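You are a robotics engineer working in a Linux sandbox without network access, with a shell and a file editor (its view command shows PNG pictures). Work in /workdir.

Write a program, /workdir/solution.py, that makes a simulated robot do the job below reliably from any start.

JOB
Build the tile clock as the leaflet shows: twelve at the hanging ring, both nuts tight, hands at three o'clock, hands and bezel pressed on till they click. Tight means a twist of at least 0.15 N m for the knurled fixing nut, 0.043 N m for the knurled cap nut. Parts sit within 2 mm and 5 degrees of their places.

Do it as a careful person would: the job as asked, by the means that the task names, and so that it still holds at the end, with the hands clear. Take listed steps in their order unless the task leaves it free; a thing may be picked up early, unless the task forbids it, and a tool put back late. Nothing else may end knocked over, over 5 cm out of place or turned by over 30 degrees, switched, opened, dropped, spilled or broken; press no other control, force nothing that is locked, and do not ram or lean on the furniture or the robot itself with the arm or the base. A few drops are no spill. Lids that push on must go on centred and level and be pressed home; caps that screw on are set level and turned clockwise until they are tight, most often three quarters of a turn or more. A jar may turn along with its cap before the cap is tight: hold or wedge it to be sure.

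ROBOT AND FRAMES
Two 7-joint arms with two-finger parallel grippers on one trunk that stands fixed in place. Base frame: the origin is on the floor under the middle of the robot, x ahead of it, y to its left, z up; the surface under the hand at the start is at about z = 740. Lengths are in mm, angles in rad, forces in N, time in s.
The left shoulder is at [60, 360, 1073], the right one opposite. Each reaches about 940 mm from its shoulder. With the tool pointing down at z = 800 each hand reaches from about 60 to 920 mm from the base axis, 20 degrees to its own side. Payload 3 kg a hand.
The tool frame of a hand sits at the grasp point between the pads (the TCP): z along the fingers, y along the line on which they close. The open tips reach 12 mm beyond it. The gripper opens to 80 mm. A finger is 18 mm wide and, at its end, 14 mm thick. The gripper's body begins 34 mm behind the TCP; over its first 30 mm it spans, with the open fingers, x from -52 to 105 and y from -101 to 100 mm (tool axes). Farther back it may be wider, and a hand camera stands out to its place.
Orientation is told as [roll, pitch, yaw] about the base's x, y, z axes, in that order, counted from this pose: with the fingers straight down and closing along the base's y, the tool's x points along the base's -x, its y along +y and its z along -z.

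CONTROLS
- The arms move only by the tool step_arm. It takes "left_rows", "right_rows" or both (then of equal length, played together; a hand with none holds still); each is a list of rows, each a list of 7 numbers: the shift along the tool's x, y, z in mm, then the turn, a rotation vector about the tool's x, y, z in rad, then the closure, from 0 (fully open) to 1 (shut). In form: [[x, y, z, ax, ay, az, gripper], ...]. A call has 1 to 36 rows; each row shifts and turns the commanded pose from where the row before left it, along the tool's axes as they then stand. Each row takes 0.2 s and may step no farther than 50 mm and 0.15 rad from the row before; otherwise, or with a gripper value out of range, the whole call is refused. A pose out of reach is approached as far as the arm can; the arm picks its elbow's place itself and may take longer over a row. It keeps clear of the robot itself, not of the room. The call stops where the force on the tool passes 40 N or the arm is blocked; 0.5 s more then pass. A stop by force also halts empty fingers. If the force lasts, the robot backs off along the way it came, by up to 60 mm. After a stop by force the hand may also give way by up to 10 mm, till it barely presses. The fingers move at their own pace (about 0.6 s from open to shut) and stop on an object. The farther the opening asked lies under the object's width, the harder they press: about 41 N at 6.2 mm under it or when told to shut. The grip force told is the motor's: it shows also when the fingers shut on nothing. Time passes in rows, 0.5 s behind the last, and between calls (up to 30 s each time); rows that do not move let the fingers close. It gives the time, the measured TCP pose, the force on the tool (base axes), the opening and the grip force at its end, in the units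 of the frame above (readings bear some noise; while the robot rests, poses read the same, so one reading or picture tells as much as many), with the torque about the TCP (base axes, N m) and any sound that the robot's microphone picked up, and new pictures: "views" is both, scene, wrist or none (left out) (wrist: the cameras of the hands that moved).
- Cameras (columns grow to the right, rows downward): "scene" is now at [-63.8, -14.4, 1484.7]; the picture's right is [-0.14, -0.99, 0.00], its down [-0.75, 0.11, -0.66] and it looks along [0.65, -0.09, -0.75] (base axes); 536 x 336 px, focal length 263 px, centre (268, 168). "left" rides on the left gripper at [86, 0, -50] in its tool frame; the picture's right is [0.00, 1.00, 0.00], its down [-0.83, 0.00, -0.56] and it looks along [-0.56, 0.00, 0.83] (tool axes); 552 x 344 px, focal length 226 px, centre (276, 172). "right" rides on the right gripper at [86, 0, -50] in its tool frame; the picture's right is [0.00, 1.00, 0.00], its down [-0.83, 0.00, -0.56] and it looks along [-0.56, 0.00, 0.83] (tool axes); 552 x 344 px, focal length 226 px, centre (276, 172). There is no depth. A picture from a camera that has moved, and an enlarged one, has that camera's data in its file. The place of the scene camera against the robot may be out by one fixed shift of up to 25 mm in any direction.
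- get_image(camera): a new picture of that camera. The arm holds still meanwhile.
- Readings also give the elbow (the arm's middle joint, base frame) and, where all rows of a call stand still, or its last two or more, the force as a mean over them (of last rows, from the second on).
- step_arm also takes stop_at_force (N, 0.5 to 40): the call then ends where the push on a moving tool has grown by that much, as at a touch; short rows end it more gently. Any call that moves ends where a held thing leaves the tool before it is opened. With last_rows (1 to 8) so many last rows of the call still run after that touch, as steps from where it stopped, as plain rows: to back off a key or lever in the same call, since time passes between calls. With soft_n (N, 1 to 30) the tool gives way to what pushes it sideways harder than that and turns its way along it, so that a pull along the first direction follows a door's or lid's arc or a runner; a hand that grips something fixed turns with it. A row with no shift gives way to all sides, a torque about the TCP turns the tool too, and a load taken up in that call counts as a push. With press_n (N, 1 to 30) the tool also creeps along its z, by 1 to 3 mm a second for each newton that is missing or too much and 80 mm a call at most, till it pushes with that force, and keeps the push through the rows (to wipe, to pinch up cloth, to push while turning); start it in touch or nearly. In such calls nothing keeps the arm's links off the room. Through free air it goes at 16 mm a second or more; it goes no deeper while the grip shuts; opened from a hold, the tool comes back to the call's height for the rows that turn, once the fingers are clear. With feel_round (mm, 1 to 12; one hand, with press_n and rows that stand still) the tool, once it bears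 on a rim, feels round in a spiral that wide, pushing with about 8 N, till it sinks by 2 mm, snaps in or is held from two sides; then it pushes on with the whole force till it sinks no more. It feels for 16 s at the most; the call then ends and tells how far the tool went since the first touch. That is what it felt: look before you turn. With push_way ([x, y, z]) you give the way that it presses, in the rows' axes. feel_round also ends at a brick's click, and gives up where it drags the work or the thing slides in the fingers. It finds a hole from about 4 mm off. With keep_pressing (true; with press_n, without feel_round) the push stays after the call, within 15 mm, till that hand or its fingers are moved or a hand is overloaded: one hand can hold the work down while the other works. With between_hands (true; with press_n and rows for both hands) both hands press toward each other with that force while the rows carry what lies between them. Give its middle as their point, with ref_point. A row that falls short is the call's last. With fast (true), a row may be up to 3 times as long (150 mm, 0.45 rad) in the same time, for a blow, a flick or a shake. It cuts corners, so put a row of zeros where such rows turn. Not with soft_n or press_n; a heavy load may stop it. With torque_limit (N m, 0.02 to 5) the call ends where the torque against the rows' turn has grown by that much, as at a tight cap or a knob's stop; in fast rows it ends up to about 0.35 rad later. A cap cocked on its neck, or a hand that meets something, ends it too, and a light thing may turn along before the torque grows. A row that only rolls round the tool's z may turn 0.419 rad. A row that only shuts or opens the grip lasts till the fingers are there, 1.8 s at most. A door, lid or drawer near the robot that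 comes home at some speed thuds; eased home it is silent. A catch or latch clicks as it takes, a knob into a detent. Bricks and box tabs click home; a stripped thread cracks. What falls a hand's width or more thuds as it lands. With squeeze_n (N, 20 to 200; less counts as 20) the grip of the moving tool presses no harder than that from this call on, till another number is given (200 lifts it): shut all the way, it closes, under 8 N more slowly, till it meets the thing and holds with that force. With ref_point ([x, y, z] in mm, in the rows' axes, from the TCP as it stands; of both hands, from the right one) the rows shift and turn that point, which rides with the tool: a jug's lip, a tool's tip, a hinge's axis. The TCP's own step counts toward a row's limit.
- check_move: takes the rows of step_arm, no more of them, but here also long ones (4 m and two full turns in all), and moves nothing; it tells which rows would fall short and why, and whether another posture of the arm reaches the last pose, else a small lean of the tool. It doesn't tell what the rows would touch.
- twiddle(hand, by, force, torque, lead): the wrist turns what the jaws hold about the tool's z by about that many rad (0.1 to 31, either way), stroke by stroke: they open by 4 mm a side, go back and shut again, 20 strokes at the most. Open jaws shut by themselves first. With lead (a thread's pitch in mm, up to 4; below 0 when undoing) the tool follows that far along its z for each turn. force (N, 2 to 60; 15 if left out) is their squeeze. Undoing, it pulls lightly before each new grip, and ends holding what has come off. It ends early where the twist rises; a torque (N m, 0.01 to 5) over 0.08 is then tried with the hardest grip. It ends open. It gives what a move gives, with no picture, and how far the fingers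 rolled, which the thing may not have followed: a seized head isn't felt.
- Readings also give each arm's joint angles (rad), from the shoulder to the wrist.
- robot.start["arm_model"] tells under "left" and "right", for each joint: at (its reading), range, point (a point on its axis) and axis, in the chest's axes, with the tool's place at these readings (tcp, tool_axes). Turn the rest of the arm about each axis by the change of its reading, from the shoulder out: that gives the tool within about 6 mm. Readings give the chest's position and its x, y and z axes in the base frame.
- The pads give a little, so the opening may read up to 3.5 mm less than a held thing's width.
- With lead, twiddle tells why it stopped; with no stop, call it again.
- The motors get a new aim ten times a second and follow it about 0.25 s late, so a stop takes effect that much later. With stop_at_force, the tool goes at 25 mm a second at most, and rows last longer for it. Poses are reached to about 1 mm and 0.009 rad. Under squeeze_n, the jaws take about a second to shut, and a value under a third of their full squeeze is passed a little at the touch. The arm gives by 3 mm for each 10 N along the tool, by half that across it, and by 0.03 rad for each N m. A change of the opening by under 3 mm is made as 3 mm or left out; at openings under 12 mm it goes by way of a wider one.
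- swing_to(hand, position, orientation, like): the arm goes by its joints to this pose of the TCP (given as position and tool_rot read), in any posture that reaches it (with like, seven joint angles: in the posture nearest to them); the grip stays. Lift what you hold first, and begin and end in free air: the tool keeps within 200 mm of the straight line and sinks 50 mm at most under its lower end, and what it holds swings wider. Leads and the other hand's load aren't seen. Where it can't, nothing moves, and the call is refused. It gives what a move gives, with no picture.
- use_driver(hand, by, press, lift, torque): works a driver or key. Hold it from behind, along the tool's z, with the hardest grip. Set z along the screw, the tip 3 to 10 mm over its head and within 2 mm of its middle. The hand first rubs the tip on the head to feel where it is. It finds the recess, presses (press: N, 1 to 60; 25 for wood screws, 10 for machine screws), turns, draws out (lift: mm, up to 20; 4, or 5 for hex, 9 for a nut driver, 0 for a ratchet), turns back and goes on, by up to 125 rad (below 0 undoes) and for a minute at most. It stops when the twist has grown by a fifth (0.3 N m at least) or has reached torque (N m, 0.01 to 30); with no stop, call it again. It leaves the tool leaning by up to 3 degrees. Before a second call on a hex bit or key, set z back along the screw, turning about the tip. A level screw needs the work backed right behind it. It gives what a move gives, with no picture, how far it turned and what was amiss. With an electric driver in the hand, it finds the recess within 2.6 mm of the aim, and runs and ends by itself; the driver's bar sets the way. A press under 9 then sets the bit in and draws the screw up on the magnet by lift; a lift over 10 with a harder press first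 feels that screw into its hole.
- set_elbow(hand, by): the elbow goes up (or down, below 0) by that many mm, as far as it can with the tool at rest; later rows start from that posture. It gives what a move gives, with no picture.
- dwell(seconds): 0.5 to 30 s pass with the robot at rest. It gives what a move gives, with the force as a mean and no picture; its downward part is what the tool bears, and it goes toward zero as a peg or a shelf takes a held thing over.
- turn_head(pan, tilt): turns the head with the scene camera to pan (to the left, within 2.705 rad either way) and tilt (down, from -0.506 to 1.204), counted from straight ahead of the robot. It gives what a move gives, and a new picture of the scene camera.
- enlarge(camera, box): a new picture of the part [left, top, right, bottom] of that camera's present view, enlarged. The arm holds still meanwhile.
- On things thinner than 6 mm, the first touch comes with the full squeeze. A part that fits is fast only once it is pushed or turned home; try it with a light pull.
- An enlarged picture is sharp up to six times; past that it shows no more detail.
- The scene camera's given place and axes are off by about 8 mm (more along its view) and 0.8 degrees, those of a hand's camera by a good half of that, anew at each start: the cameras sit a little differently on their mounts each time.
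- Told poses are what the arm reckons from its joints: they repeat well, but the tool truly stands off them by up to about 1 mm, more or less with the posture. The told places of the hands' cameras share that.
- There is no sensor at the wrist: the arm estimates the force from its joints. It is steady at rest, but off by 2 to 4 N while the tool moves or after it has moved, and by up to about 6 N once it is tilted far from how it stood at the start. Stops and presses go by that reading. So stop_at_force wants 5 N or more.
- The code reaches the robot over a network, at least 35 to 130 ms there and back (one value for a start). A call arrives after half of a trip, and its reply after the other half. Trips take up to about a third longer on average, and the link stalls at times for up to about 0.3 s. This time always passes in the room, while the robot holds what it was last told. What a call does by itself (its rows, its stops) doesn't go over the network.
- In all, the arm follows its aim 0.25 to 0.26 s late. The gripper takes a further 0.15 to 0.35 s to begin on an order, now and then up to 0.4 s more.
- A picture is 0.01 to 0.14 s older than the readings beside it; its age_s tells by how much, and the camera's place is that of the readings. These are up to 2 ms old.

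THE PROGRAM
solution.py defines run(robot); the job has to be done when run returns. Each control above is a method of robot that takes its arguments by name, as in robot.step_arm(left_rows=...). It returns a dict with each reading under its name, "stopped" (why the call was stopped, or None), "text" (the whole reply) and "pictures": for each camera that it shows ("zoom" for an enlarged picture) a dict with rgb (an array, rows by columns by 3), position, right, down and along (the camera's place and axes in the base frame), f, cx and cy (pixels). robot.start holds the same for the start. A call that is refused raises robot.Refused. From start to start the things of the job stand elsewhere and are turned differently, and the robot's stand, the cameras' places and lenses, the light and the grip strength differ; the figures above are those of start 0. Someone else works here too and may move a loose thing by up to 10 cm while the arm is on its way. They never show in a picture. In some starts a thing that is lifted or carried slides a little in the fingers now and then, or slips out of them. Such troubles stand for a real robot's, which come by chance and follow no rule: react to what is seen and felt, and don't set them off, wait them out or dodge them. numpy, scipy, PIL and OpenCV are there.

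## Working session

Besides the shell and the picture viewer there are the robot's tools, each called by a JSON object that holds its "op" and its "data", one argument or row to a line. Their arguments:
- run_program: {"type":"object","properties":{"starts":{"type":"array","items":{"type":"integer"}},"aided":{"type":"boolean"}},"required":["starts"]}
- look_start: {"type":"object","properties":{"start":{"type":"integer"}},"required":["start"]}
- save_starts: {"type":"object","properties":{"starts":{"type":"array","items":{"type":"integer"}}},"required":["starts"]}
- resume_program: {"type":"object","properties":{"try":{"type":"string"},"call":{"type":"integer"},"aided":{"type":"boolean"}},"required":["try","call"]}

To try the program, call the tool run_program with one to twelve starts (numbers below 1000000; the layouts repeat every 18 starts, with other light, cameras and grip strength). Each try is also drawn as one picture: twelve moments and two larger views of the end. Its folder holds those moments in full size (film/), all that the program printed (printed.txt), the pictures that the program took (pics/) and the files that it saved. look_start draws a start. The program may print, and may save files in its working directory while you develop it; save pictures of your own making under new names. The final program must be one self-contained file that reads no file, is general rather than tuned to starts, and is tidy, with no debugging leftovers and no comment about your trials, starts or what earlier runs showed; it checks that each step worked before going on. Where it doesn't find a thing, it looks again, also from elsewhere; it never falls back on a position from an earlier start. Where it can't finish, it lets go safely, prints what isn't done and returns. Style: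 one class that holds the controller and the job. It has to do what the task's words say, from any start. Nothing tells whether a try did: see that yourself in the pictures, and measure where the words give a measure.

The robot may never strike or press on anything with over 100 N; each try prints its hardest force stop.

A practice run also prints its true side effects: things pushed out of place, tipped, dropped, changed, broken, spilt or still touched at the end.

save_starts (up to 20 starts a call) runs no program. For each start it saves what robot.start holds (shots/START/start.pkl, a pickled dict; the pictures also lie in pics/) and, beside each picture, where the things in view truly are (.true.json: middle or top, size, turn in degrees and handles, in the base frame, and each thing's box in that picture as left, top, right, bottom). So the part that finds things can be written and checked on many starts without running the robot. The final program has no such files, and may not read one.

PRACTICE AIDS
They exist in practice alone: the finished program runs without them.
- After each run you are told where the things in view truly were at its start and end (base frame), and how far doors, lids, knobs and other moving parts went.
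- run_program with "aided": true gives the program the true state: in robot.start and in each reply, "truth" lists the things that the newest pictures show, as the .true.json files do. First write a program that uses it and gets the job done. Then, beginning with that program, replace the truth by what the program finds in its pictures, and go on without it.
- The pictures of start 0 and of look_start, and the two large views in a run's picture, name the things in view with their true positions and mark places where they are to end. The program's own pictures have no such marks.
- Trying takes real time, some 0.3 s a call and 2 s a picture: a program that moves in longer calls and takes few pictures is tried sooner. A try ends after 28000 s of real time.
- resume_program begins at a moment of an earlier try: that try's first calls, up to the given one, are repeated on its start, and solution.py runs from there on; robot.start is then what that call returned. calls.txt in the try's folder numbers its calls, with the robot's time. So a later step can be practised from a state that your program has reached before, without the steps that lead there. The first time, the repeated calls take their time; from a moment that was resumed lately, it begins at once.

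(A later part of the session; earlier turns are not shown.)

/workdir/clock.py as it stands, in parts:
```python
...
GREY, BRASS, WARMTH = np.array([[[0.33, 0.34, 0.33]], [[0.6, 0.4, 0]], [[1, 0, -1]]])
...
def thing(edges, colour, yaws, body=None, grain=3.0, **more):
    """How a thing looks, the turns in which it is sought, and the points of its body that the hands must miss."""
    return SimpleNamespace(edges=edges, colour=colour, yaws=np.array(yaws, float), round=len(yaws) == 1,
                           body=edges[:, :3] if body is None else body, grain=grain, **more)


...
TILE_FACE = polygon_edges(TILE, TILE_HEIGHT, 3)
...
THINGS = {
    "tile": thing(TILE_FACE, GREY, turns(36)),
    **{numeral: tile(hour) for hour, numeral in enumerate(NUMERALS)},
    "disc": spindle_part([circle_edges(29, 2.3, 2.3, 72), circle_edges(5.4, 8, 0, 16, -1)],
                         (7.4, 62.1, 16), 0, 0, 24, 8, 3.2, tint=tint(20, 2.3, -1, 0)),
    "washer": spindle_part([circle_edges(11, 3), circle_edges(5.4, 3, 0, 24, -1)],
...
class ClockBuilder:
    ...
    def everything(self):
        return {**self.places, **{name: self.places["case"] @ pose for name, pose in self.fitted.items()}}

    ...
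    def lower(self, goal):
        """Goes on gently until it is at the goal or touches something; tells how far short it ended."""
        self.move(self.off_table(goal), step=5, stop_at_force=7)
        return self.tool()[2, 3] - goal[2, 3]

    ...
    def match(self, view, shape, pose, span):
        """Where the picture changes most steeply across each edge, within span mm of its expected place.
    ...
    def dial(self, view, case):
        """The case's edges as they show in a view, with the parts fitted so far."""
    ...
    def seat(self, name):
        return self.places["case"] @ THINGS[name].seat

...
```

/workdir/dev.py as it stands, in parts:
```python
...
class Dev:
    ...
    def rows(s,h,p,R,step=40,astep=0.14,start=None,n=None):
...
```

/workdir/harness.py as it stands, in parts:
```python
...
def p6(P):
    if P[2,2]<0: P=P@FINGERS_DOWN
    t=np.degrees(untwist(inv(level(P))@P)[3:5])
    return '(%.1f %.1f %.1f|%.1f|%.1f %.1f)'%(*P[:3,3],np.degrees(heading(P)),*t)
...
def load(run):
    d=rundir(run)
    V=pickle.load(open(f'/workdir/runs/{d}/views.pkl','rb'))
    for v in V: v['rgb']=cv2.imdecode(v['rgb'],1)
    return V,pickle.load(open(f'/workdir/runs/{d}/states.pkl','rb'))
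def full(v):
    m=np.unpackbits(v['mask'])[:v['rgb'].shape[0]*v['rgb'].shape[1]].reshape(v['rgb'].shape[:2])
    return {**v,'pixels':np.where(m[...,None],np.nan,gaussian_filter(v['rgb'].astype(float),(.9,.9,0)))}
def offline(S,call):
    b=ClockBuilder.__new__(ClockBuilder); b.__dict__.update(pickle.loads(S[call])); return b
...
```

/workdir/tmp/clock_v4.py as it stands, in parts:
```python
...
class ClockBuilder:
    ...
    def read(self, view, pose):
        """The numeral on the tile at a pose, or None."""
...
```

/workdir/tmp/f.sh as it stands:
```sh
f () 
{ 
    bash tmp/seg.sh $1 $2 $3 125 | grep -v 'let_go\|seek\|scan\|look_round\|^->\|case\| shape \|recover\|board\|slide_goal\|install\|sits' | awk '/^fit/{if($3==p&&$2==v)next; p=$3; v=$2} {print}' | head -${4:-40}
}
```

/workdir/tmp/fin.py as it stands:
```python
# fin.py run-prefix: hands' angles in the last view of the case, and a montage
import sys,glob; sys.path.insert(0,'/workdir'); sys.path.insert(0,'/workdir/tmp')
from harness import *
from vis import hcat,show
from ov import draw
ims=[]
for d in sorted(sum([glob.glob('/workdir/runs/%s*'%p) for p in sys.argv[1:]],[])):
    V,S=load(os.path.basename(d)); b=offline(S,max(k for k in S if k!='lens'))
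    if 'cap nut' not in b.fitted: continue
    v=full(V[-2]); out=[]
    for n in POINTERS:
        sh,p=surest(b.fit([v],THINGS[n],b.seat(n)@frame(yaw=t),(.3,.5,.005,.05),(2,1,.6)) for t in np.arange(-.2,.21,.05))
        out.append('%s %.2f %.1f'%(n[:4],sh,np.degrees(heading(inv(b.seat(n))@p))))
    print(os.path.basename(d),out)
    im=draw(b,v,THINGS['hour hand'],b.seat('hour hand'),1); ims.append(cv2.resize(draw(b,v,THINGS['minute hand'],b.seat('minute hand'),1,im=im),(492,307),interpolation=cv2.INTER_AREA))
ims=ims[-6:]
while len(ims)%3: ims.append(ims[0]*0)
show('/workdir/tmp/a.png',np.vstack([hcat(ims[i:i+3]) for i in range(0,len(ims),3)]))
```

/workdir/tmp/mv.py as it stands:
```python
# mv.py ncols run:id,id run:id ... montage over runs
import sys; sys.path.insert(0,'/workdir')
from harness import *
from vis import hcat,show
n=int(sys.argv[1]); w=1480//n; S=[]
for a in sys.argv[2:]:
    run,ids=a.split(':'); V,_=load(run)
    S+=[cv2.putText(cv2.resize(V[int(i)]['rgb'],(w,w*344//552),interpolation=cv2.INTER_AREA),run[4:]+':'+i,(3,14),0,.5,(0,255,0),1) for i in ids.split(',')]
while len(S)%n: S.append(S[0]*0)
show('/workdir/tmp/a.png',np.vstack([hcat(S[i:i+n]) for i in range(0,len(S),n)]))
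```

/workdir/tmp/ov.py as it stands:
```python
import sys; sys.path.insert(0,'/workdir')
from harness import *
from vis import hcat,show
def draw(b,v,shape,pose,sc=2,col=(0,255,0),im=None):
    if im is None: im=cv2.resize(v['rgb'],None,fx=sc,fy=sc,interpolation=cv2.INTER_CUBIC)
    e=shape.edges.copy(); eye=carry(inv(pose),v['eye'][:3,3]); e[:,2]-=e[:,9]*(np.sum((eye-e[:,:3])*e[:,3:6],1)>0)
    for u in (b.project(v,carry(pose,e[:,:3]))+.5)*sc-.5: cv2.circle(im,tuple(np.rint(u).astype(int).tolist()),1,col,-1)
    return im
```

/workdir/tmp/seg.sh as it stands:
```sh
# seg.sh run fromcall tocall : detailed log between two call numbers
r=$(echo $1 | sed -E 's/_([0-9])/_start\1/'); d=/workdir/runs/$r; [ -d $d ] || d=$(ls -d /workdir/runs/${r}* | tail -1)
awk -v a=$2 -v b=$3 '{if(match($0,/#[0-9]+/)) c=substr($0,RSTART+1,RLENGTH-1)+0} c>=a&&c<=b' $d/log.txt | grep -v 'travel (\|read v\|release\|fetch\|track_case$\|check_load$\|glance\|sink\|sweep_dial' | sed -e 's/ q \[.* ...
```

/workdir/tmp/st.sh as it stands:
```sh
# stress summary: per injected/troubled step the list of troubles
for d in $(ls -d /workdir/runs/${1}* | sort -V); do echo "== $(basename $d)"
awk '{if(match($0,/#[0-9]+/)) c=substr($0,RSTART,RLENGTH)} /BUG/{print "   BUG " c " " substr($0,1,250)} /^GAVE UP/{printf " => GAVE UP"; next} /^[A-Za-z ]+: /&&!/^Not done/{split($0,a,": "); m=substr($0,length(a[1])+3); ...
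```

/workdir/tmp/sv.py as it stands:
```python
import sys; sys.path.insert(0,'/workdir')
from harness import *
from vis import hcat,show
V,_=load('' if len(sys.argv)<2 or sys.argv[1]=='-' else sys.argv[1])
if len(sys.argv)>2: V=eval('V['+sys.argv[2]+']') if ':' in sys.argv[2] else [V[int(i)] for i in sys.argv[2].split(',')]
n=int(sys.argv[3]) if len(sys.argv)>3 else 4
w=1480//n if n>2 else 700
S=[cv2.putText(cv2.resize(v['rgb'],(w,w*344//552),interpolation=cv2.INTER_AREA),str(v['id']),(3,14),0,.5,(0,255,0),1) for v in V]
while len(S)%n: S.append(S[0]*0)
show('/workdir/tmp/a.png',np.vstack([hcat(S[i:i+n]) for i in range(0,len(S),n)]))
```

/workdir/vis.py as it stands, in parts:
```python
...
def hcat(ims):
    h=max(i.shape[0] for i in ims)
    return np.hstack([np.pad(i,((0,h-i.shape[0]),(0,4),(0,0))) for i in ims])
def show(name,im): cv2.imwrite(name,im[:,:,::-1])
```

```bash
cd /workdir; bash tmp/st.sh 061; python3 tmp/fin.py 061; grep -n 'passed its limit' runs/061*/log.txt | cut -c1-200
```

```text
== 061_start42

== 061_start43

  V: #282 does not go in;
== 061_start44

  III: #108 is not where it was;
== 061_start45

  V: #335 does not go in;
  bezel: #641 does not sit right;
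== 061_start46

  I: #182 is not where it was;
  V: #314 SLIP; #367 does not go in;
  bezel: #690 does not sit right;
  minute hand: #814 does not go in;
== 061_start47

== 061_start48

  bezel: #536 SLIP; #568 does not sit right;
== 061_start49

== 061_start50

  I: #208 is not where it was;
  minute hand: #679 does not go in;
== 061_start51

  I: #223 is not where it was; #256 SLIP;
  XI: #487 SLIP; #508 there is nowhere to push XI; #543 there is nowhere to push XI; #572 there is nowhere to push XI; #600 there is nowhere to push XI; #629 there is nowhere to push XI; #658 there is nowhere to push XI; #686 there is nowhere to push XI; #721 there is nowhere to push XI; #750 there is nowhere to push XI;
== 061_start52

  III: #119 SLIP;
== 061_start53

  VIII: #403 stopped in row 3 (left hand): force on too;
  bezel: #659 does not sit right;
061_start42 ['hour 0.69 -0.1', 'minu 0.70 -1.2']
061_start43 ['hour 0.64 0.5', 'minu 0.68 0.3']
061_start44 ['hour 0.50 -0.1', 'minu 0.65 0.2']
061_start45 ['hour 0.75 0.7', 'minu 0.70 -0.3']
061_start46 ['hour 0.62 -0.1', 'minu 0.58 1.8']
061_start47 ['hour 0.66 0.0', 'minu 0.63 0.6']
061_start48 ['hour 0.69 -0.2', 'minu 0.68 -0.6']
061_start49 ['hour 0.57 0.6', 'minu 0.64 -0.8']
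061_start50 ['hour 0.62 0.1', 'minu 0.61 -0.7']
061_start52 ['hour 0.66 -0.2', 'minu 0.61 0.5']
061_start53 ['hour 0.70 -0.3', 'minu 0.68 1.2']
runs/061_start50/log.txt:352:    #174 step_arm {} (544.6 -62.9 776.8|-85.2|0.1 0.0) F [-0.3, 0.3, 1.9] w 56.80 | row 1 (left hand): the force on the tool passed its limit at 40 N (the readings are fro
runs/061_start53/log.txt:694:     #403 step_arm {'press_n': 12} (847.9 199.8 753.2|-24.9|0.2 -17.4) F [0.9, -1.4, 0.1] w 0.00 | row 3 (left hand): the force on the tool passed its limit at 40 N (the r
runs/061_start53/log.txt:695:     !! slide stopped in row 3 (left hand): the force on the tool passed its limit at 40 N (the readings are from after the stop); the commanded pose is now the measured o
runs/061_start53/log.txt:696:VIII: stopped in row 3 (left hand): the force on the tool passed its limit at 40 N (the readings are from after the stop); the commanded pose is now the measured one
```

```bash
cd /workdir && . tmp/f.sh; f 061_51 478 545 50; python3 - <<'EOF'
import sys; sys.path.insert(0,'/workdir')
from harness import *
V,S=load('061_51')
print([(v['id'],v['call']) for v in V if 483<v['call']<512])
EOF
```

```text
fit [v145] XI 0.88 (451.4 76.6 741.0|-160.1|0.1 0.0)
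identify v145 XI
lower (451.4 76.6 768.0|109.9|0.0 0.0) -> -0.38
fit [v145 v146] XI 0.89 (451.6 76.6 741.2|-160.2|-0.3 -0.0)
lower (451.6 76.6 758.2|109.8|0.0 0.0) -> -0.05
settle (451.6 76.5 758.1|109.9|-0.1 0.1) err [-0.   -0.06 -0.05]
held (-0.8 0.0 -16.8|89.9|-0.2 -0.1) w 48.60 40.20
#486 t645 r498 R offer (56.3 32.5 -4.0|30.0|0.0 0.0)
#486 t645 r498 R convey (724.5 9.6 776.3|-57.2|-0.1 0.2)
#487 step_arm {} (724.3 9.9 797.4|-57.2|0.1 0.3) F [-0.1, -0.1, 1.6] w 38.70 | row 24 (right hand): the held thing left the t
!! convey stopped in row 24 (right hand): the held thing left the tool; the commanded pose is now the measured one (724.3 9.9
XI: stopped in row 24 (right hand): the held thing left the tool; the commanded pose is now the measured one
#503 t674 r518 L recognise tile (736.8 14.5 754.7|30.0|0.0 0.0) True
fit [v150] tile 1.00 (732.5 16.1 763.4|33.4|-0.7 -5.2)
identify v150 XI
#504 t674 r519 L pinpoint XI
fit [v151] XI 0.97 (732.0 16.1 761.8|33.5|-0.7 -5.7)
fit [v151 v152] XI 0.37 (737.3 12.5 754.1|34.4|-5.6 -6.6)
plan inf left (0.0 0.0 17.0|-90.0|0.0 0.0)
#508 t680 r525 L bring XI
#508 t680 r525 L slide XI None
!! slide there is nowhere to push the XI (732.1 15.4 852.8|-118.6|-0.1 0.0) [0.456, 0.916, 0.028, 1.232, -0.026, 0.997, -1.58
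XI: there is nowhere to push the XI
#521 t701 r539 R measure XI 0.68
identify v156 None
#532 t716 r549 L recognise tile (732.3 12.9 754.7|30.0|0.0 0.0) True
fit [v158] tile 0.81 (736.8 22.4 772.2|33.5|0.0 -2.4)
identify v158 None
#533 t716 r549 L recognise tile (711.3 45.9 769.7|60.0|0.0 0.0) True
fit [v159] tile 0.51 (710.4 42.4 766.1|62.8|-0.2 1.4)
#534 t716 r550 L recognise tile (750.3 -29.1 784.7|-130.0|0.0 0.0) True
fit [v160] tile 0.42 (749.9 -29.9 785.2|-128.1|4.3 0.2)
#535 t716 r550 L recognise tile (738.3 -47.1 784.7|70.0|0.0 0.0) True
fit [v161] tile 0.30 (740.8 -40.0 789.7|66.9|2.6 -4.1)
#538 t722 r555 L recognise tile (735.3 18.9 754.7|30.0|0.0 0.0) True
fit [v163] tile 1.00 (730.9 14.4 765.1|33.8|0.2 -4.0)
identify v163 XI
#539 t722 r556 L pinpoint XI
fit [v164] XI 0.97 (730.7 13.1 765.0|34.0|0.7 -4.1)
fit [v164 v165] XI 0.20 (734.3 18.2 756.8|32.2|-1.3 -12.7)
plan inf left (0.0 0.0 17.0|-90.0|0.0 0.0)
#543 t726 r561 L bring XI
#543 t726 r561 L slide XI None
!! slide there is nowhere to push the XI (731.8 14.0 854.8|-27.4|0.1 0.1) [0.457, 0.913, 0.028, 1.23, -0.028, 0.998, 0.01] 
XI: there is nowhere to push the XI
[(147, 494), (148, 495), (149, 503), (150, 504), (151, 506), (152, 508)]
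```

```bash
cd /workdir && python3 tmp/sv.py 061_51 148,150,151,152 2
```

```text
(no output)
```

View /workdir/tmp/a.png

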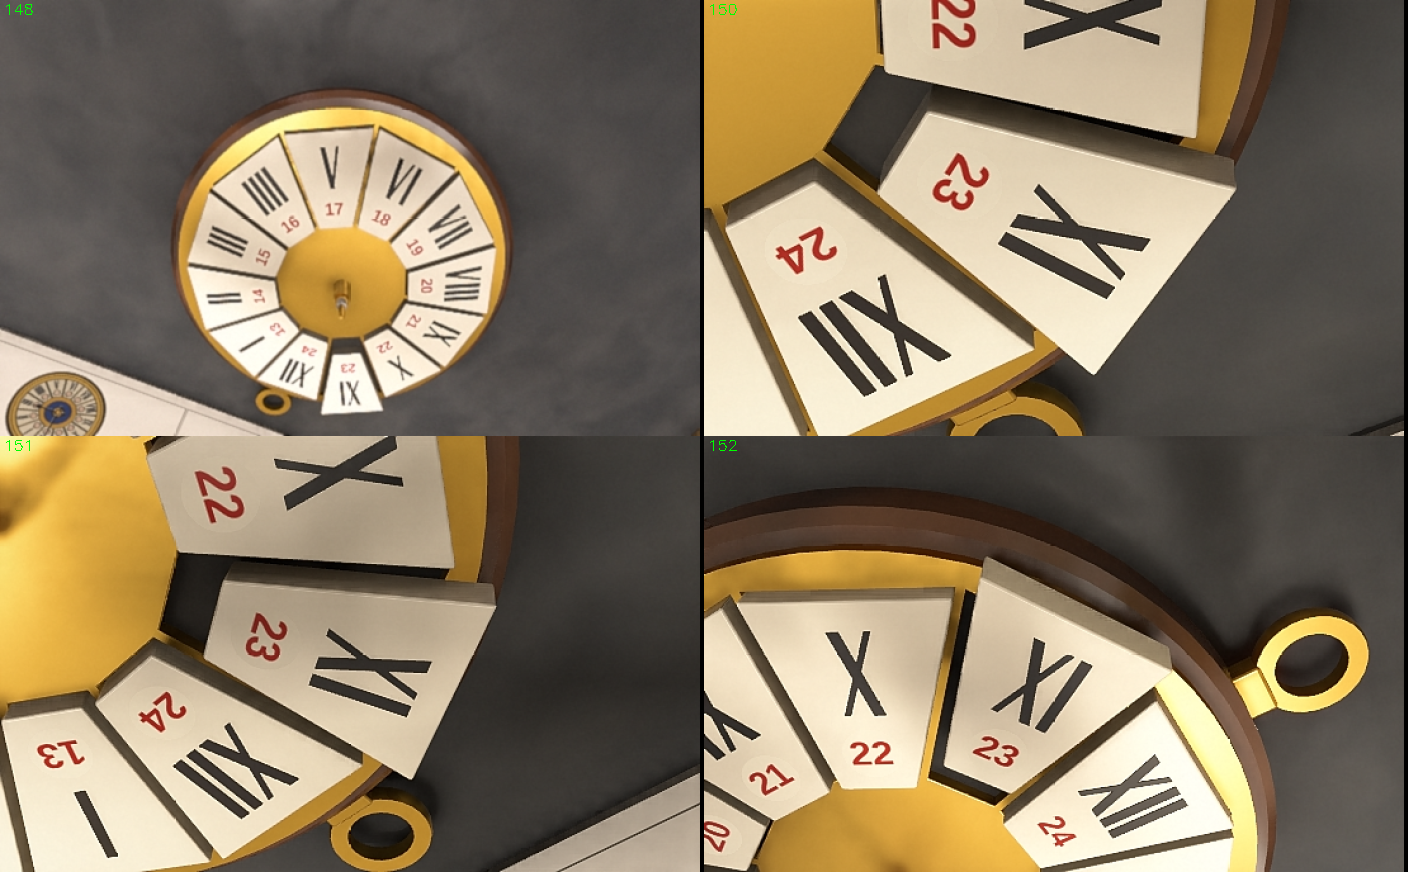

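```bash
cd /workdir && . tmp/f.sh; f 061_43 252 283 50; echo ------; f 061_45 305 336 40
```

```text
plan 7.83 right (0.0 0.0 17.0|-90.0|0.0 0.0)
#252 t290 r233 R pick V (0.0 0.0 17.0|-90.0|0.0 0.0)
fit [v84] V 1.00 (837.5 -284.4 739.1|28.4|-0.1 -0.2)
identify v84 V
lower (837.5 -284.4 766.1|-61.6|0.0 0.0) -> 0.54
fit [v84 v85] V 0.35 (837.6 -283.9 739.7|28.4|-0.1 -0.2)
lower (836.6 -283.2 758.0|-61.3|0.0 0.0) -> 0.21
settle (836.6 -282.9 758.5|-61.3|-0.0 -0.3) err [-0.05  0.3   0.51]
held (-0.4 0.0 -16.9|89.6|0.1 -0.2) w 48.80 44.80
#264 t305 r242 R offer (-56.3 -32.5 -4.0|-150.0|0.0 0.0)
#264 t305 r242 R convey (547.1 -95.5 775.8|114.2|-0.2 -0.1)
fit [v87] V 0.56 (547.3 -95.1 776.9|-156.3|0.3 -0.0)
held (-0.4 0.1 -16.8|89.8|0.4 -0.3) w 48.80 45.30
#268 stop (547.4 -95.2 788.2|114.3|-0.5 -0.6) F [0.4, -1.6, 0.8] w 48.80 | None 
lower (547.3 -95.4 781.6|114.0|-0.3 -0.4) -> 6.60
fit [v88] V 0.62 (547.4 -95.4 771.5|-156.0|0.2 0.1)
held (-0.4 0.2 -16.7|89.7|0.7 -0.4) w 48.80 45.10
#269 t314 r251 R convey (547.4 -95.5 776.0|114.2|-0.4 -0.7)
fit [v90] V 0.59 (547.4 -95.7 777.5|-155.6|0.5 0.0)
held (-0.2 0.2 -16.7|90.1|1.0 -0.5) w 48.80 45.50
#273 stop (547.3 -94.7 787.8|113.8|-0.4 -0.6) F [0.0, -0.9, 1.8] w 48.80 | None 
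lower (547.3 -95.8 781.5|113.8|-0.5 -1.0) -> 6.26
fit [v91] V 0.52 (547.2 -94.7 771.1|-156.1|0.5 -0.0)
held (-0.2 0.2 -16.7|90.1|1.0 -0.5) w 48.80 45.20
#274 t317 r255 R convey (547.4 -95.9 776.0|113.8|-0.5 -1.0)
fit [v93] V 0.59 (547.2 -96.4 777.9|-155.9|-0.2 -0.3)
held (-0.1 0.2 -16.8|90.3|1.0 -0.6) w 48.80 44.80
lower (547.5 -96.2 781.5|113.7|-0.6 -1.0) -> 0.67
settle (547.7 -96.2 781.9|113.8|-0.6 -1.1) err [ 0.22 -0.01  0.37]
#280 stop (547.7 -96.3 781.5|113.8|-0.7 -0.9) F [-1.5, -0.4, -0.2] w 48.80 | None 
lower (547.7 -96.2 774.0|113.8|-0.6 -1.1) -> 7.47
fit [v94] V 0.40 (547.7 -96.2 765.0|-155.7|-0.8 -0.1)
held (-0.2 0.2 -16.5|90.5|0.1 -0.8) w 48.80 45.00
#282 step_arm {'press_n': 8, 'feel_round': 4} (548.3 -95.1 778.2|112.7|0.5 0.1) F [1.2, -1.0, 1.3] w 48.80 | row 4 (right han
!! offer the V does not go in (548.3 -95.1 778.2|112.7|0.5 0.1) [-0.087, 0.644, 0.539, 2.131, -0.646, 0.541, -1.03] 
V: the V does not go in
#283 t332 r271 R set_down (460.0 -180.0 738.8|-156.8|0.0 0.0)
#283 t332 r271 R convey (459.9 -179.9 755.4|112.7|-0.8 -0.1)
------
#308 t421 r334 R offer (-56.3 -32.5 -4.0|-150.0|0.0 0.0)
#308 t421 r334 R convey (642.4 -90.0 775.8|116.3|-0.3 -0.2)
fit [v92] V 0.66 (640.0 -83.3 777.4|-153.9|0.1 0.3)
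held (6.8 0.1 -16.6|90.3|0.4 -0.3) w 48.80 33.00
lower (642.6 -89.9 781.4|116.3|-0.3 -0.4) -> 0.27
settle (643.0 -89.9 781.9|116.3|-0.6 -0.3) err [0.4  0.01 0.47]
#316 stop (644.0 -90.1 781.7|116.3|-0.6 -0.3) F [1.5, 1.6, -0.9] w 48.80 | None 
lower (643.0 -89.9 773.9|116.3|-0.6 -0.3) -> 7.76
fit [v93] V 0.45 (641.1 -84.0 765.1|-153.9|-0.7 -0.0)
held (6.6 0.1 -16.6|89.8|-0.5 -0.7) w 48.80 33.00
#318 step_arm {'press_n': 8, 'feel_round': 2} (644.6 -88.5 780.7|118.7|-0.8 0.2) F [2.2, 0.5, 3.4] w 48.80 | None | heard Non
#318 t450 r365 R convey (642.4 -89.6 776.0|116.8|-0.7 0.5)
fit [v95] V 0.68 (637.2 -83.3 773.6|-153.2|-0.2 -0.1)
held (6.9 0.1 -16.7|90.2|0.0 -0.3) w 48.80 32.90
lower (642.9 -90.1 781.5|116.3|-0.3 -0.0) -> 0.60
settle (642.7 -90.3 782.1|116.0|-0.4 0.5) err [-0.25 -0.23  0.6 ]
#324 stop (643.1 -89.6 781.9|116.0|-0.4 0.3) F [0.5, 0.6, 0.4] w 48.80 | None 
lower (642.7 -90.3 774.1|116.0|-0.4 0.5) -> 7.84
fit [v96] V 0.46 (640.2 -83.6 765.2|-154.3|-0.4 -0.2)
held (6.8 0.1 -16.7|89.7|-0.8 -0.6) w 48.80 32.70
#326 step_arm {'press_n': 8, 'feel_round': 3} (640.3 -92.2 779.2|118.9|-0.5 -0.5) F [2.6, 5.1, 5.8] w 48.80 | None | heard No
#326 t472 r392 R convey (642.8 -89.8 776.1|116.8|-0.6 0.8)
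fit [v98] V 0.66 (638.3 -86.2 773.6|-153.4|-0.6 -0.1)
held (6.6 0.0 -15.7|90.6|-1.6 -0.3) w 48.80 33.10
lower (640.1 -93.6 781.1|116.4|-0.3 1.6) -> 0.61
settle (640.0 -93.4 781.5|116.5|-0.6 1.7) err [-0.06  0.16  0.41]
#333 stop (640.4 -93.3 781.5|116.4|-0.7 1.7) F [-1.7, 1.4, 0.4] w 48.80 | None 
lower (640.0 -93.4 773.6|116.5|-0.6 1.7) -> 7.90
fit [v99] V 0.34 (637.8 -87.7 765.5|-153.4|-0.2 0.3)
held (7.4 -0.0 -15.8|88.7|-4.9 0.5) w 48.80 33.30
#335 step_arm {'press_n': 8, 'feel_round': 4} (640.0 -93.0 780.1|118.7|-0.3 1.8) F [-3.5, -3.2, 8.7] w 48.80 | None | heard N
!! offer the V does not go in (640.0 -93.0 780.1|118.7|-0.3 1.8) [-0.072, 0.81, 0.536, 1.812, -0.663, 0.7, -1.22] 
V: the V does not go in
#336 t496 r427 R set_down (520.0 -120.0 739.5|-152.5|0.0 0.0)
#336 t496 r427 R convey (523.0 -125.2 755.9|118.7|0.6 4.9)
```

```bash
cd /workdir && . tmp/f.sh; f 061_50 164 180 30; echo ------; f 061_53 394 404 20; echo -----; f 061_50 655 680 50
```

```text
#166 t213 r178 L offer (-65.0 -0.0 -4.0|-180.0|0.0 0.0)
#166 t213 r178 L convey (543.7 -63.4 776.5|-85.5|0.1 0.2)
fit [v60] VI 0.87 (544.2 -64.9 771.2|-176.4|-0.2 -0.1)
held (0.7 0.1 -16.3|-90.3|-0.1 -0.2) w 49.00 31.70
lower (544.1 -63.1 782.0|-85.4|0.2 -0.1) -> 0.17
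settle (544.0 -63.5 782.2|-85.2|0.2 0.0) err [-0.13 -0.39  0.17]
#172 stop (543.8 -62.8 778.4|-85.2|0.2 0.0) F [-0.3, -0.3, 0.9] w 49.00 | None 
lower (544.0 -63.5 774.5|-85.2|0.2 0.0) -> 3.87
lower (543.8 -62.8 774.5|-85.2|0.2 0.0) -> 2.17
#174 step_arm {} (544.6 -62.9 776.8|-85.2|0.1 0.0) F [-0.3, 0.3, 1.9] w 56.80 | row 1 (left hand): the force on the tool pass
#174 t222 r187 L confirm VI 0
#174 t222 r187 L measure VI 0.40
identify v62 VI
plan 1.39 right (0.0 0.0 17.0|90.0|0.0 0.0)
------
fit [v105] VIII 0.98 (842.4 200.2 740.2|132.8|-0.2 0.1)
identify v105 VIII
lower (844.9 200.3 760.2|-24.6|0.0 -17.2) -> -0.55
#403 step_arm {'press_n': 12} (847.9 199.8 753.2|-24.9|0.2 -17.4) F [0.9, -1.4, 0.1] w 0.00 | row 3 (left hand): the force on
!! slide stopped in row 3 (left hand): the force on the tool passed its limit at 40 N (the readings are from after the stop);
VIII: stopped in row 3 (left hand): the force on the tool passed its limit at 40 N (the readings are from after the stop); th
-----
#658 stop (607.3 -59.5 813.4|4.9|-0.0 -0.2) F [0.6, 0.0, 1.3] w 13.80 | None 
lower (607.7 -59.6 799.4|4.9|-0.0 -0.2) -> 14.04
#659 stop (607.3 -59.5 813.3|4.9|-0.0 -0.2) F [1.0, -0.2, 2.4] w 13.80 | None 
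lower (607.3 -59.5 799.4|4.9|-0.0 -0.2) -> 13.94
fit [v166] minute hand 0.72 (607.5 -59.4 800.8|4.6|-0.1 0.6)
held (0.1 0.1 -12.5|-0.3|-0.1 0.8) w 13.80 31.20
#661 step_arm {'press_n': 8, 'feel_round': 2} (606.0 -59.6 804.2|4.8|-0.3 -1.0) F [0.3, 0.2, 3.9] w 13.80 | row 4 (left hand)
#661 t1037 r1032 L convey (607.3 -59.4 801.3|5.1|0.1 -0.8)
fit [v168] minute hand 0.68 (607.5 -58.9 808.8|4.6|0.0 0.4)
held (0.2 0.1 -12.3|-0.5|-0.1 1.2) w 13.80 31.40
lower (607.2 -59.7 814.4|5.3|0.1 -1.2) -> 0.69
settle (606.9 -59.8 814.2|5.2|-0.1 -1.3) err [-0.29 -0.15 -0.21]
#667 stop (606.9 -59.6 812.4|5.2|-0.1 -1.2) F [0.7, 0.5, 1.3] w 13.80 | None 
lower (606.9 -59.8 798.9|5.2|-0.1 -1.3) -> 13.49
#668 stop (606.8 -59.6 812.2|5.2|-0.1 -1.2) F [-0.6, 1.2, 2.1] w 13.80 | None 
lower (606.9 -59.6 798.9|5.2|-0.1 -1.2) -> 13.29
fit [v169] minute hand 0.55 (607.4 -59.5 799.6|4.5|-0.1 0.3)
held (0.3 0.1 -12.6|-0.7|-0.1 1.5) w 13.80 30.90
#670 step_arm {'press_n': 8, 'feel_round': 3} (606.1 -59.6 804.2|5.2|-0.2 -1.4) F [0.2, 0.2, 4.0] w 13.80 | row 4 (left hand)
#670 t1046 r1046 L convey (607.0 -59.6 801.1|5.5|0.1 -1.5)
fit [v171] minute hand 0.60 (608.0 -59.1 808.9|4.7|0.1 0.1)
held (0.4 0.1 -12.6|-1.0|-0.1 1.8) w 13.80 30.60
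lower (606.6 -59.4 814.6|5.8|0.1 -1.8) -> -0.31
settle (606.5 -59.1 814.3|5.7|0.1 -1.8) err [-0.1   0.33 -0.31]
#676 stop (606.6 -59.5 812.6|5.7|0.1 -1.8) F [1.7, 1.4, 1.0] w 13.80 | None 
lower (606.5 -59.1 799.1|5.7|0.1 -1.8) -> 13.49
#677 stop (606.5 -59.7 812.4|5.7|0.1 -1.8) F [1.8, 1.1, 1.2] w 13.80 | None 
lower (606.6 -59.5 799.1|5.7|0.1 -1.8) -> 13.29
fit [v172] minute hand 0.46 (607.3 -59.3 799.8|4.2|0.1 0.7)
held (0.5 0.2 -12.6|-1.6|-0.1 2.5) w 13.80 31.00
#679 step_arm {'press_n': 8, 'feel_round': 4} (606.0 -59.5 804.2|5.7|0.0 -2.0) F [0.2, 0.3, 1.9] w 13.80 | row 4 (left hand):
!! offer the minute hand does not go in (606.0 -59.5 804.2|5.7|0.0 -2.0) [0.686, 0.771, -0.031, 1.648, -0.003, 0.696, 0.768] 
minute hand: the minute hand does not go in
#680 t1057 r1065 L set_down (580.0 120.0 739.9|4.2|0.0 0.0)
#680 t1057 r1065 L convey (579.0 119.6 752.5|5.7|0.1 -2.5)
lower (579.0 119.6 750.5|5.7|0.1 -2.5) -> 2.64
```

```bash
cd /workdir && . tmp/f.sh; bash tmp/seg.sh 061_53 396 404 220 | head -12; f 061_53 404 440 30; python3 tmp/mv.py 3 061_43:85,87,88 061_45:91,92,93
```

```text
fit [v105] VIII 0.98 (842.4 200.2 740.2|132.8|-0.2 0.1)
fit [v105] VIII 0.99 (842.3 200.2 740.2|132.9|-0.1 -0.1)
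identify v105 VIII
lower (844.9 200.3 760.2|-24.6|0.0 -17.2) -> -0.55
#403 step_arm {'press_n': 12} (847.9 199.8 753.2|-24.9|0.2 -17.4) F [0.9, -1.4, 0.1] w 0.00 | row 3 (left hand): the force on the tool passed its limit at 40 N (the readings are from after the  | heard None 
!! slide stopped in row 3 (left hand): the force on the tool passed its limit at 40 N (the readings are from after the stop); the commanded pose is now the measured one (847.9 199.8 753.2|-24.9|0.2 -17.4) [0.143, 1.152, 
VIII: stopped in row 3 (left hand): the force on the tool passed its limit at 40 N (the readings are from after the stop); the commanded pose is now the measured one
#403 t550 r436 L recover VIII
#403 t550 r436 L let_go
#423 t580 r455 L recognise tile (832.4 122.7 754.6|130.0|0.0 0.0) True
fit [v109] tile 1.00 (839.9 117.5 743.4|134.9|-0.2 -0.8)
identify v109 VIII
#424 t580 r456 L pinpoint VIII
fit [v110] VIII 1.00 (841.1 116.5 741.3|135.0|0.1 -0.9)
fit [v110 v111] VIII 0.20 (848.7 113.9 733.0|134.6|-5.2 1.9)
plan inf left (0.0 0.0 17.0|-90.0|0.0 0.0)
#428 t585 r461 L bring VIII
#428 t585 r463 L slide VIII (787.3 138.5 739.8|134.6|0.0 0.0)
fit [v112] VIII 1.00 (841.7 115.9 740.2|134.6|0.2 0.1)
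identify v112 VIII
lower (844.3 116.1 760.3|-22.9|0.0 -17.2) -> 2.84
#434 step_arm {'press_n': 12} (798.4 135.9 763.3|-22.5|0.0 -18.2) F [4.1, -3.5, 16.7] w 0.00 | None | heard None 
fit [v113] VIII 0.27 (787.8 138.4 740.1|134.6|0.2 0.1)
identify v113 VIII
plan 2.28 left (0.0 0.0 17.0|90.0|0.0 0.0)
#437 t604 r478 L pick VIII (0.0 0.0 17.0|90.0|0.0 0.0)
fit [v114] VIII 1.00 (794.1 135.3 740.5|134.7|0.0 -0.1)
identify v114 VIII
lower (794.1 135.3 767.5|-135.3|0.0 0.0) -> 0.22
fit [v114 v115] VIII 0.99 (794.2 135.3 740.6|134.7|-0.1 -0.1)
lower (794.2 135.3 757.6|-135.3|0.0 0.0) -> 0.23
settle (794.3 135.3 757.8|-135.4|0.0 0.0) err [ 0.14 -0.03  0.23]
held (0.1 0.0 -17.2|-89.9|0.0 0.0) w 48.80 27.80
```

View /workdir/tmp/a.png

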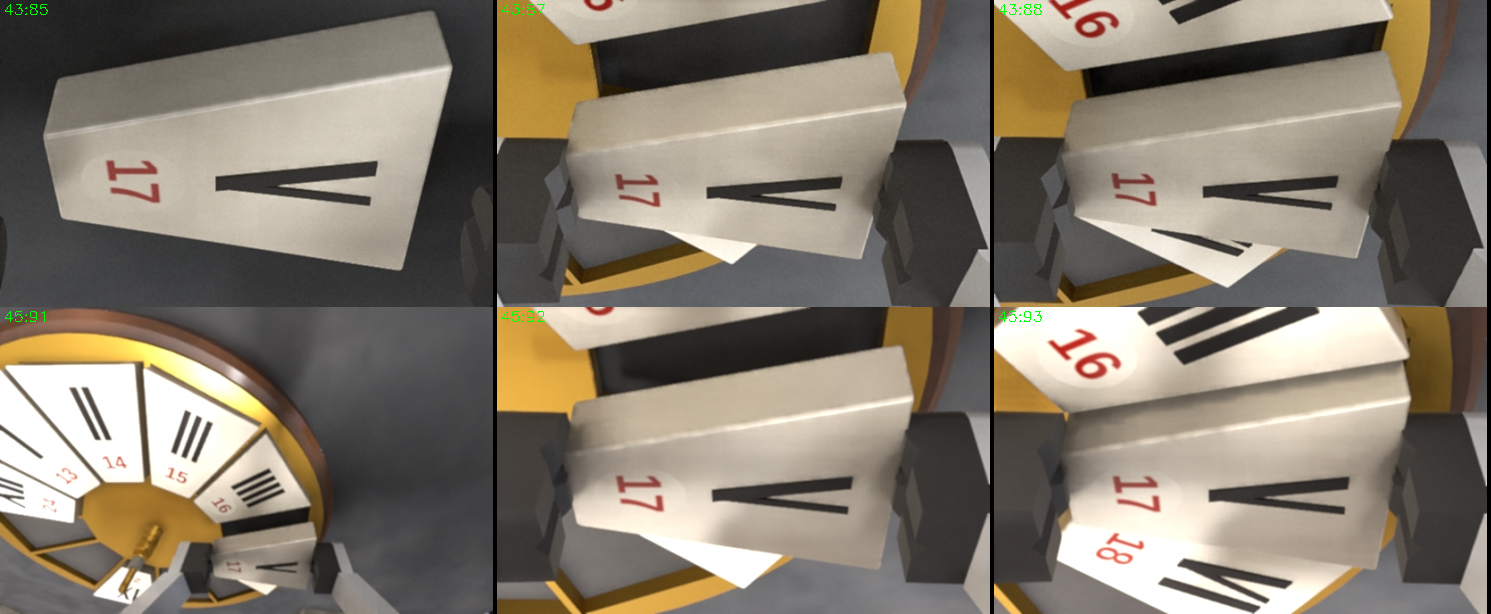

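```bash
cd /workdir && cat > tmp/o1.py <<'EOF'
import sys; sys.path.insert(0,'/workdir'); sys.path.insert(0,'/workdir/tmp')
from harness import *
from vis import hcat,show
from ov import draw
ims=[]
for run,ids in (('061_43',(86,88)),('061_45',(91,93))):
    V,S=load(run)
    for i in ids:
        v=full(V[i]); b=offline(S,v['call'])
        im=draw(b,v,b.dial(v,b.places['case']),b.places['case'],2,(255,0,0))
        for n in ('IIII','VI'): im=draw(b,v,thing(TILE_FACE,GREY,[0]),b.everything()[n],2,(0,0,255),im)
        im=draw(b,v,THINGS['V'],v['tool']@b.held,2,(0,255,0),im)
        print(run,i,p6(b.places['case']),[p6(inv(THINGS[n].seat)@b.fitted[n]) for n in ('IIII','VI')],p6(inv(b.seat('V'))@v['tool']@b.held))
        ims.append(cv2.resize(im,(800,500),interpolation=cv2.INTER_AREA))
show('/workdir/tmp/a.png',np.vstack([hcat(ims[:2]),hcat(ims[2:])]))
EOF
python3 tmp/o1.py; bash tmp/seg.sh 061_43 264 269 160 | grep 'shape\|case'
```

```text
061_43 86 (606.9 -69.3 763.3|-6.1|0.0 0.0) ['(0.2 0.2 0.7|-0.3|0.1 -0.1)', '(0.1 0.1 0.4|0.2|0.2 -0.2)'] (-0.2 -0.5 17.5|-0.4|0.1 0.1)
061_43 88 (606.9 -69.3 763.3|-6.1|0.0 0.0) ['(0.2 0.2 0.7|-0.3|0.1 -0.1)', '(0.1 0.1 0.4|0.2|0.2 -0.2)'] (-0.1 -0.2 12.2|0.1|0.2 0.1)
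061_45 91 (697.7 -54.7 763.4|-3.5|0.0 0.0) ['(0.0 -0.1 0.7|-0.3|0.5 -0.2)', '(-0.2 0.2 0.8|-0.9|-0.2 0.2)'] (-0.7 -0.1 18.1|-0.5|-0.1 0.3)
061_45 93 (697.7 -54.7 763.4|-3.5|0.0 0.0) ['(0.0 -0.1 0.7|-0.3|0.5 -0.2)', '(-0.2 0.2 0.8|-0.9|-0.2 0.2)'] (-1.2 1.0 5.7|-0.4|-0.7 -0.0)
fit [v86] shape 0.92 (606.9 -69.3 763.3|-6.1|-0.0 -0.0)
```

View /workdir/tmp/a.png

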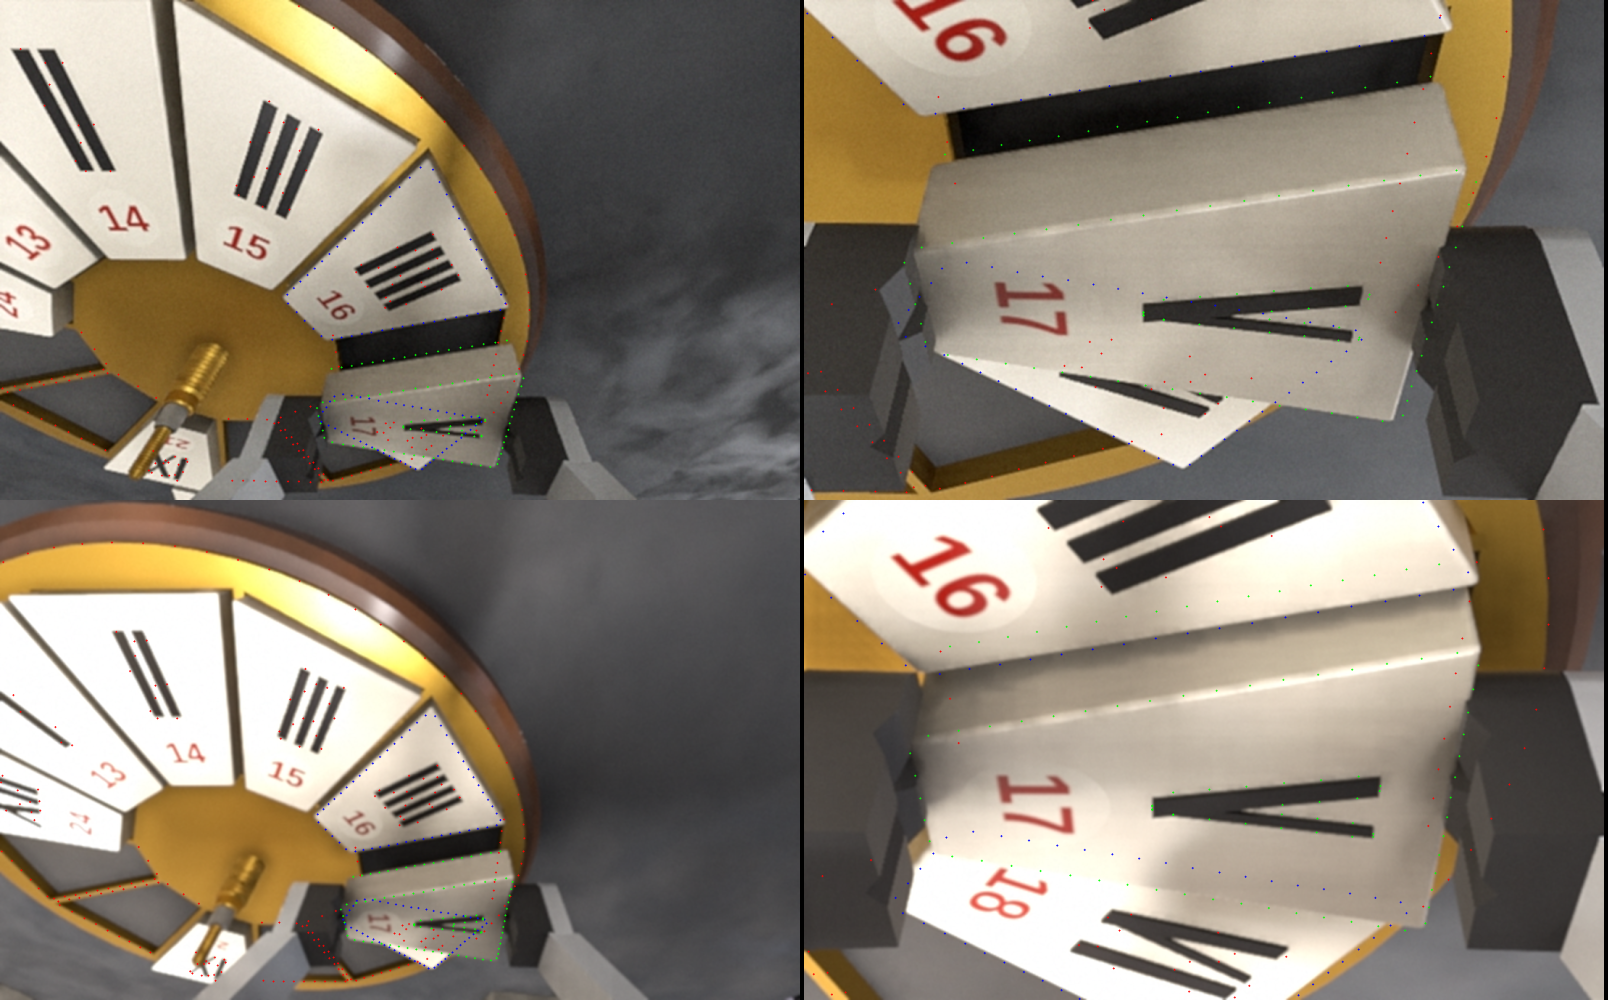

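```bash
cd /workdir && cat > tmp/fs.py <<'EOF'
import re,glob,sys,collections
# per run: lower() calls by context, with stop or not
for pat in sys.argv[1:]:
  tot=collections.Counter(); rows=[]
  for f in sorted(glob.glob('/workdir/runs/%s*/log.txt'%pat)):
    L=open(f).read().split('\n'); ctx=None;k=0;stop=None
    for i,l in enumerate(L):
        m=re.match(r' *#\d+ t\d+ r\d+ [LR] (\w+) ?(.*)',l)
        if m and m[1] in('pick','convey','sink','press','screw','slide','set_down','aim','true_up'): ctx=m[1];k=0
        if "'stop_at_force': 7" in l: stop=l
        if l.strip().startswith('lower'):
            k+=1; short=float(l.split('->')[1]); tot[ctx,min(k,3),'n']+=1
            if stop:
                tot[ctx,min(k,3),'stop']+=1
                if (ctx,k) in(('pick',1),('convey',1),('press',1),('screw',1),('pick',2)): rows.append((f.split('/')[3],ctx,k,short,stop.split()[0]))
            stop=None
  print({k:v for k,v in sorted(tot.items(),key=str)})
  for r in rows: print(r)
EOF
python3 tmp/fs.py 061 046 | cut -c1-900; grep -n '#268 step\|#273 step\|#280 step\|#282 step' runs/061_start43/log.txt | cut -c1-330
```

```text
{('aim', 1, 'n'): 4, ('convey', 1, 'n'): 260, ('convey', 1, 'stop'): 22, ('pick', 1, 'n'): 248, ('pick', 2, 'n'): 244, ('pick', 2, 'stop'): 1, ('press', 1, 'n'): 33, ('press', 2, 'n'): 33, ('press', 2, 'stop'): 20, ('press', 3, 'n'): 22, ('press', 3, 'stop'): 5, ('screw', 1, 'n'): 22, ('sink', 1, 'n'): 239, ('sink', 1, 'stop'): 209, ('sink', 2, 'n'): 157, ('sink', 2, 'stop'): 118, ('sink', 3, 'n'): 18, ('sink', 3, 'stop'): 17, ('slide', 1, 'n'): 25, ('slide', 1, 'stop'): 13, ('true_up', 1, 'n'): 4}
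('061_start42', 'convey', 1, -0.4, '#419')
('061_start43', 'convey', 1, 6.6, '#268')
('061_start43', 'convey', 1, 6.26, '#273')
('061_start43', 'convey', 1, 5.04, '#285')
('061_start43', 'pick', 2, 0.19, '#465')
('061_start44', 'convey', 1, 2.59, '#187')
('061_start45', 'convey', 1, 3.1, '#119')
('061_start45', 'convey', 1, 2.16, '#176')
('061_start45', 'convey', 1, 3.36, '#338')
('061_start46', 'convey', 1, 2.66, '#370')
('061_start47', 'convey', 1, 2.76, '#139')
('061_start47', 'convey', 1, 2.65, '#290')
('061_start48', 'convey', 1, 3.19, '#289')
('061_start48', 'convey', 1, -1.3, '#467')
('061_start49', 'convey', 1, 2.55, '#142')
('061_start49', 'convey', 1, -0.18, '#445')
('061_start50', 'convey', 1, 2.57, '#152')
('061_start51', 'convey', 1, 1.0, '#144')
('061_start51', 'convey', 1, 1.05, '#213')
('061_start52', 'convey', 1, 3.15, '#191')
('061_start53', 'convey', 1, 2.77, '#101')
('061_start53', 'convey', 1, 3.83, '#146')
('061_start53', 'convey', 1, 2.63, '#201')
{('convey', 1, 'n'): 219, ('convey', 1, 'stop'): 11, ('pick', 1, 'n'): 234, ('pick', 2, 'n'): 230, ('pick', 2, 'stop'): 8, ('press', 1, 'n'): 21, ('press', 2, 'n'): 21, ('press', 2, 'stop'): 13, ('press', 3, 'n'): 14, ('press', 3, 'stop'): 4, ('screw', 1, 'n'): 15, ('sink', 1, 'n'): 210, ('sink', 1, 'stop'): 188, ('sink', 2, 'n'): 139, ('sink', 2, 'stop'): 107, ('sink', 3, 'n'): 18, ('sink', 3, 'stop'): 16, ('slide', 1, 'n'): 17, ('slide', 1, 'stop'): 10}
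('046_start10', 'convey', 1, 2.69, '#292')
('046_start10', 'pick', 2, 3.6, '#681')
('046_start11', 'convey', 1, 3.68, '#135')
('046_start11', 'convey', 1, 2.92, '#280')
('046_start11', 'convey', 1, -0.1, '#476')
('046_start12', 'pick', 2, 3.62, '#737')
('046_start12', 'pick', 2, 3.76, '#766')
('046_start13', 'convey', 1, 1.79, '#218')
('046_start13', 'pick', 2, 0.66, '#515')
('046_start13', 'pick', 2, 0.37, '#768')
('046_start14', 'convey', 1, 3.16, '#308')
('046_start17', 'convey', 1, 2.02, '#126')
('046_start17', 'convey', 1, 4.15, '#174')
('046_start8', 'pick', 2, -0.2, '#437')
('046_start8', 'convey', 1, -0.75, '#491')
('046_start8', 'pick', 2, 2.7, '#576')
('046_start9', 'convey', 1, 2.35, '#122')
('046_start9', 'convey', 1, 2.84, '#211')
('046_start9', 'pick', 2, 3.1, '#733')
525:     #268 step_arm {'stop_at_force': 7} (547.4 -95.2 788.2|114.3|-0.5 -0.6) F [0.4, -1.6, 0.8] w 48.80 | row 3 (right hand): the force on the tool changed by as much as was asked; the commanded pose now l | heard None 
540:     #273 step_arm {'stop_at_force': 7} (547.3 -94.7 787.8|113.8|-0.4 -0.6) F [0.0, -0.9, 1.8] w 48.80 | row 3 (right hand): the force on the tool changed by as much as was asked; the commanded pose now l | heard None 
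558:      #280 step_arm {'stop_at_force': 7} (547.7 -96.3 781.5|113.8|-0.7 -0.9) F [-1.5, -0.4, -0.2] w 48.80 | row 2 (right hand): the force on the tool changed by as much as was asked; the commanded pose now l | heard None 
565:    #282 step_arm {'press_n': 8, 'feel_round': 4} (548.3 -95.1 778.2|112.7|0.5 0.1) F [1.2, -1.0, 1.3] w 48.80 | row 4 (right hand): it sank and bears again, or is held from two sides; the commanded pose is now t | heard None 
```

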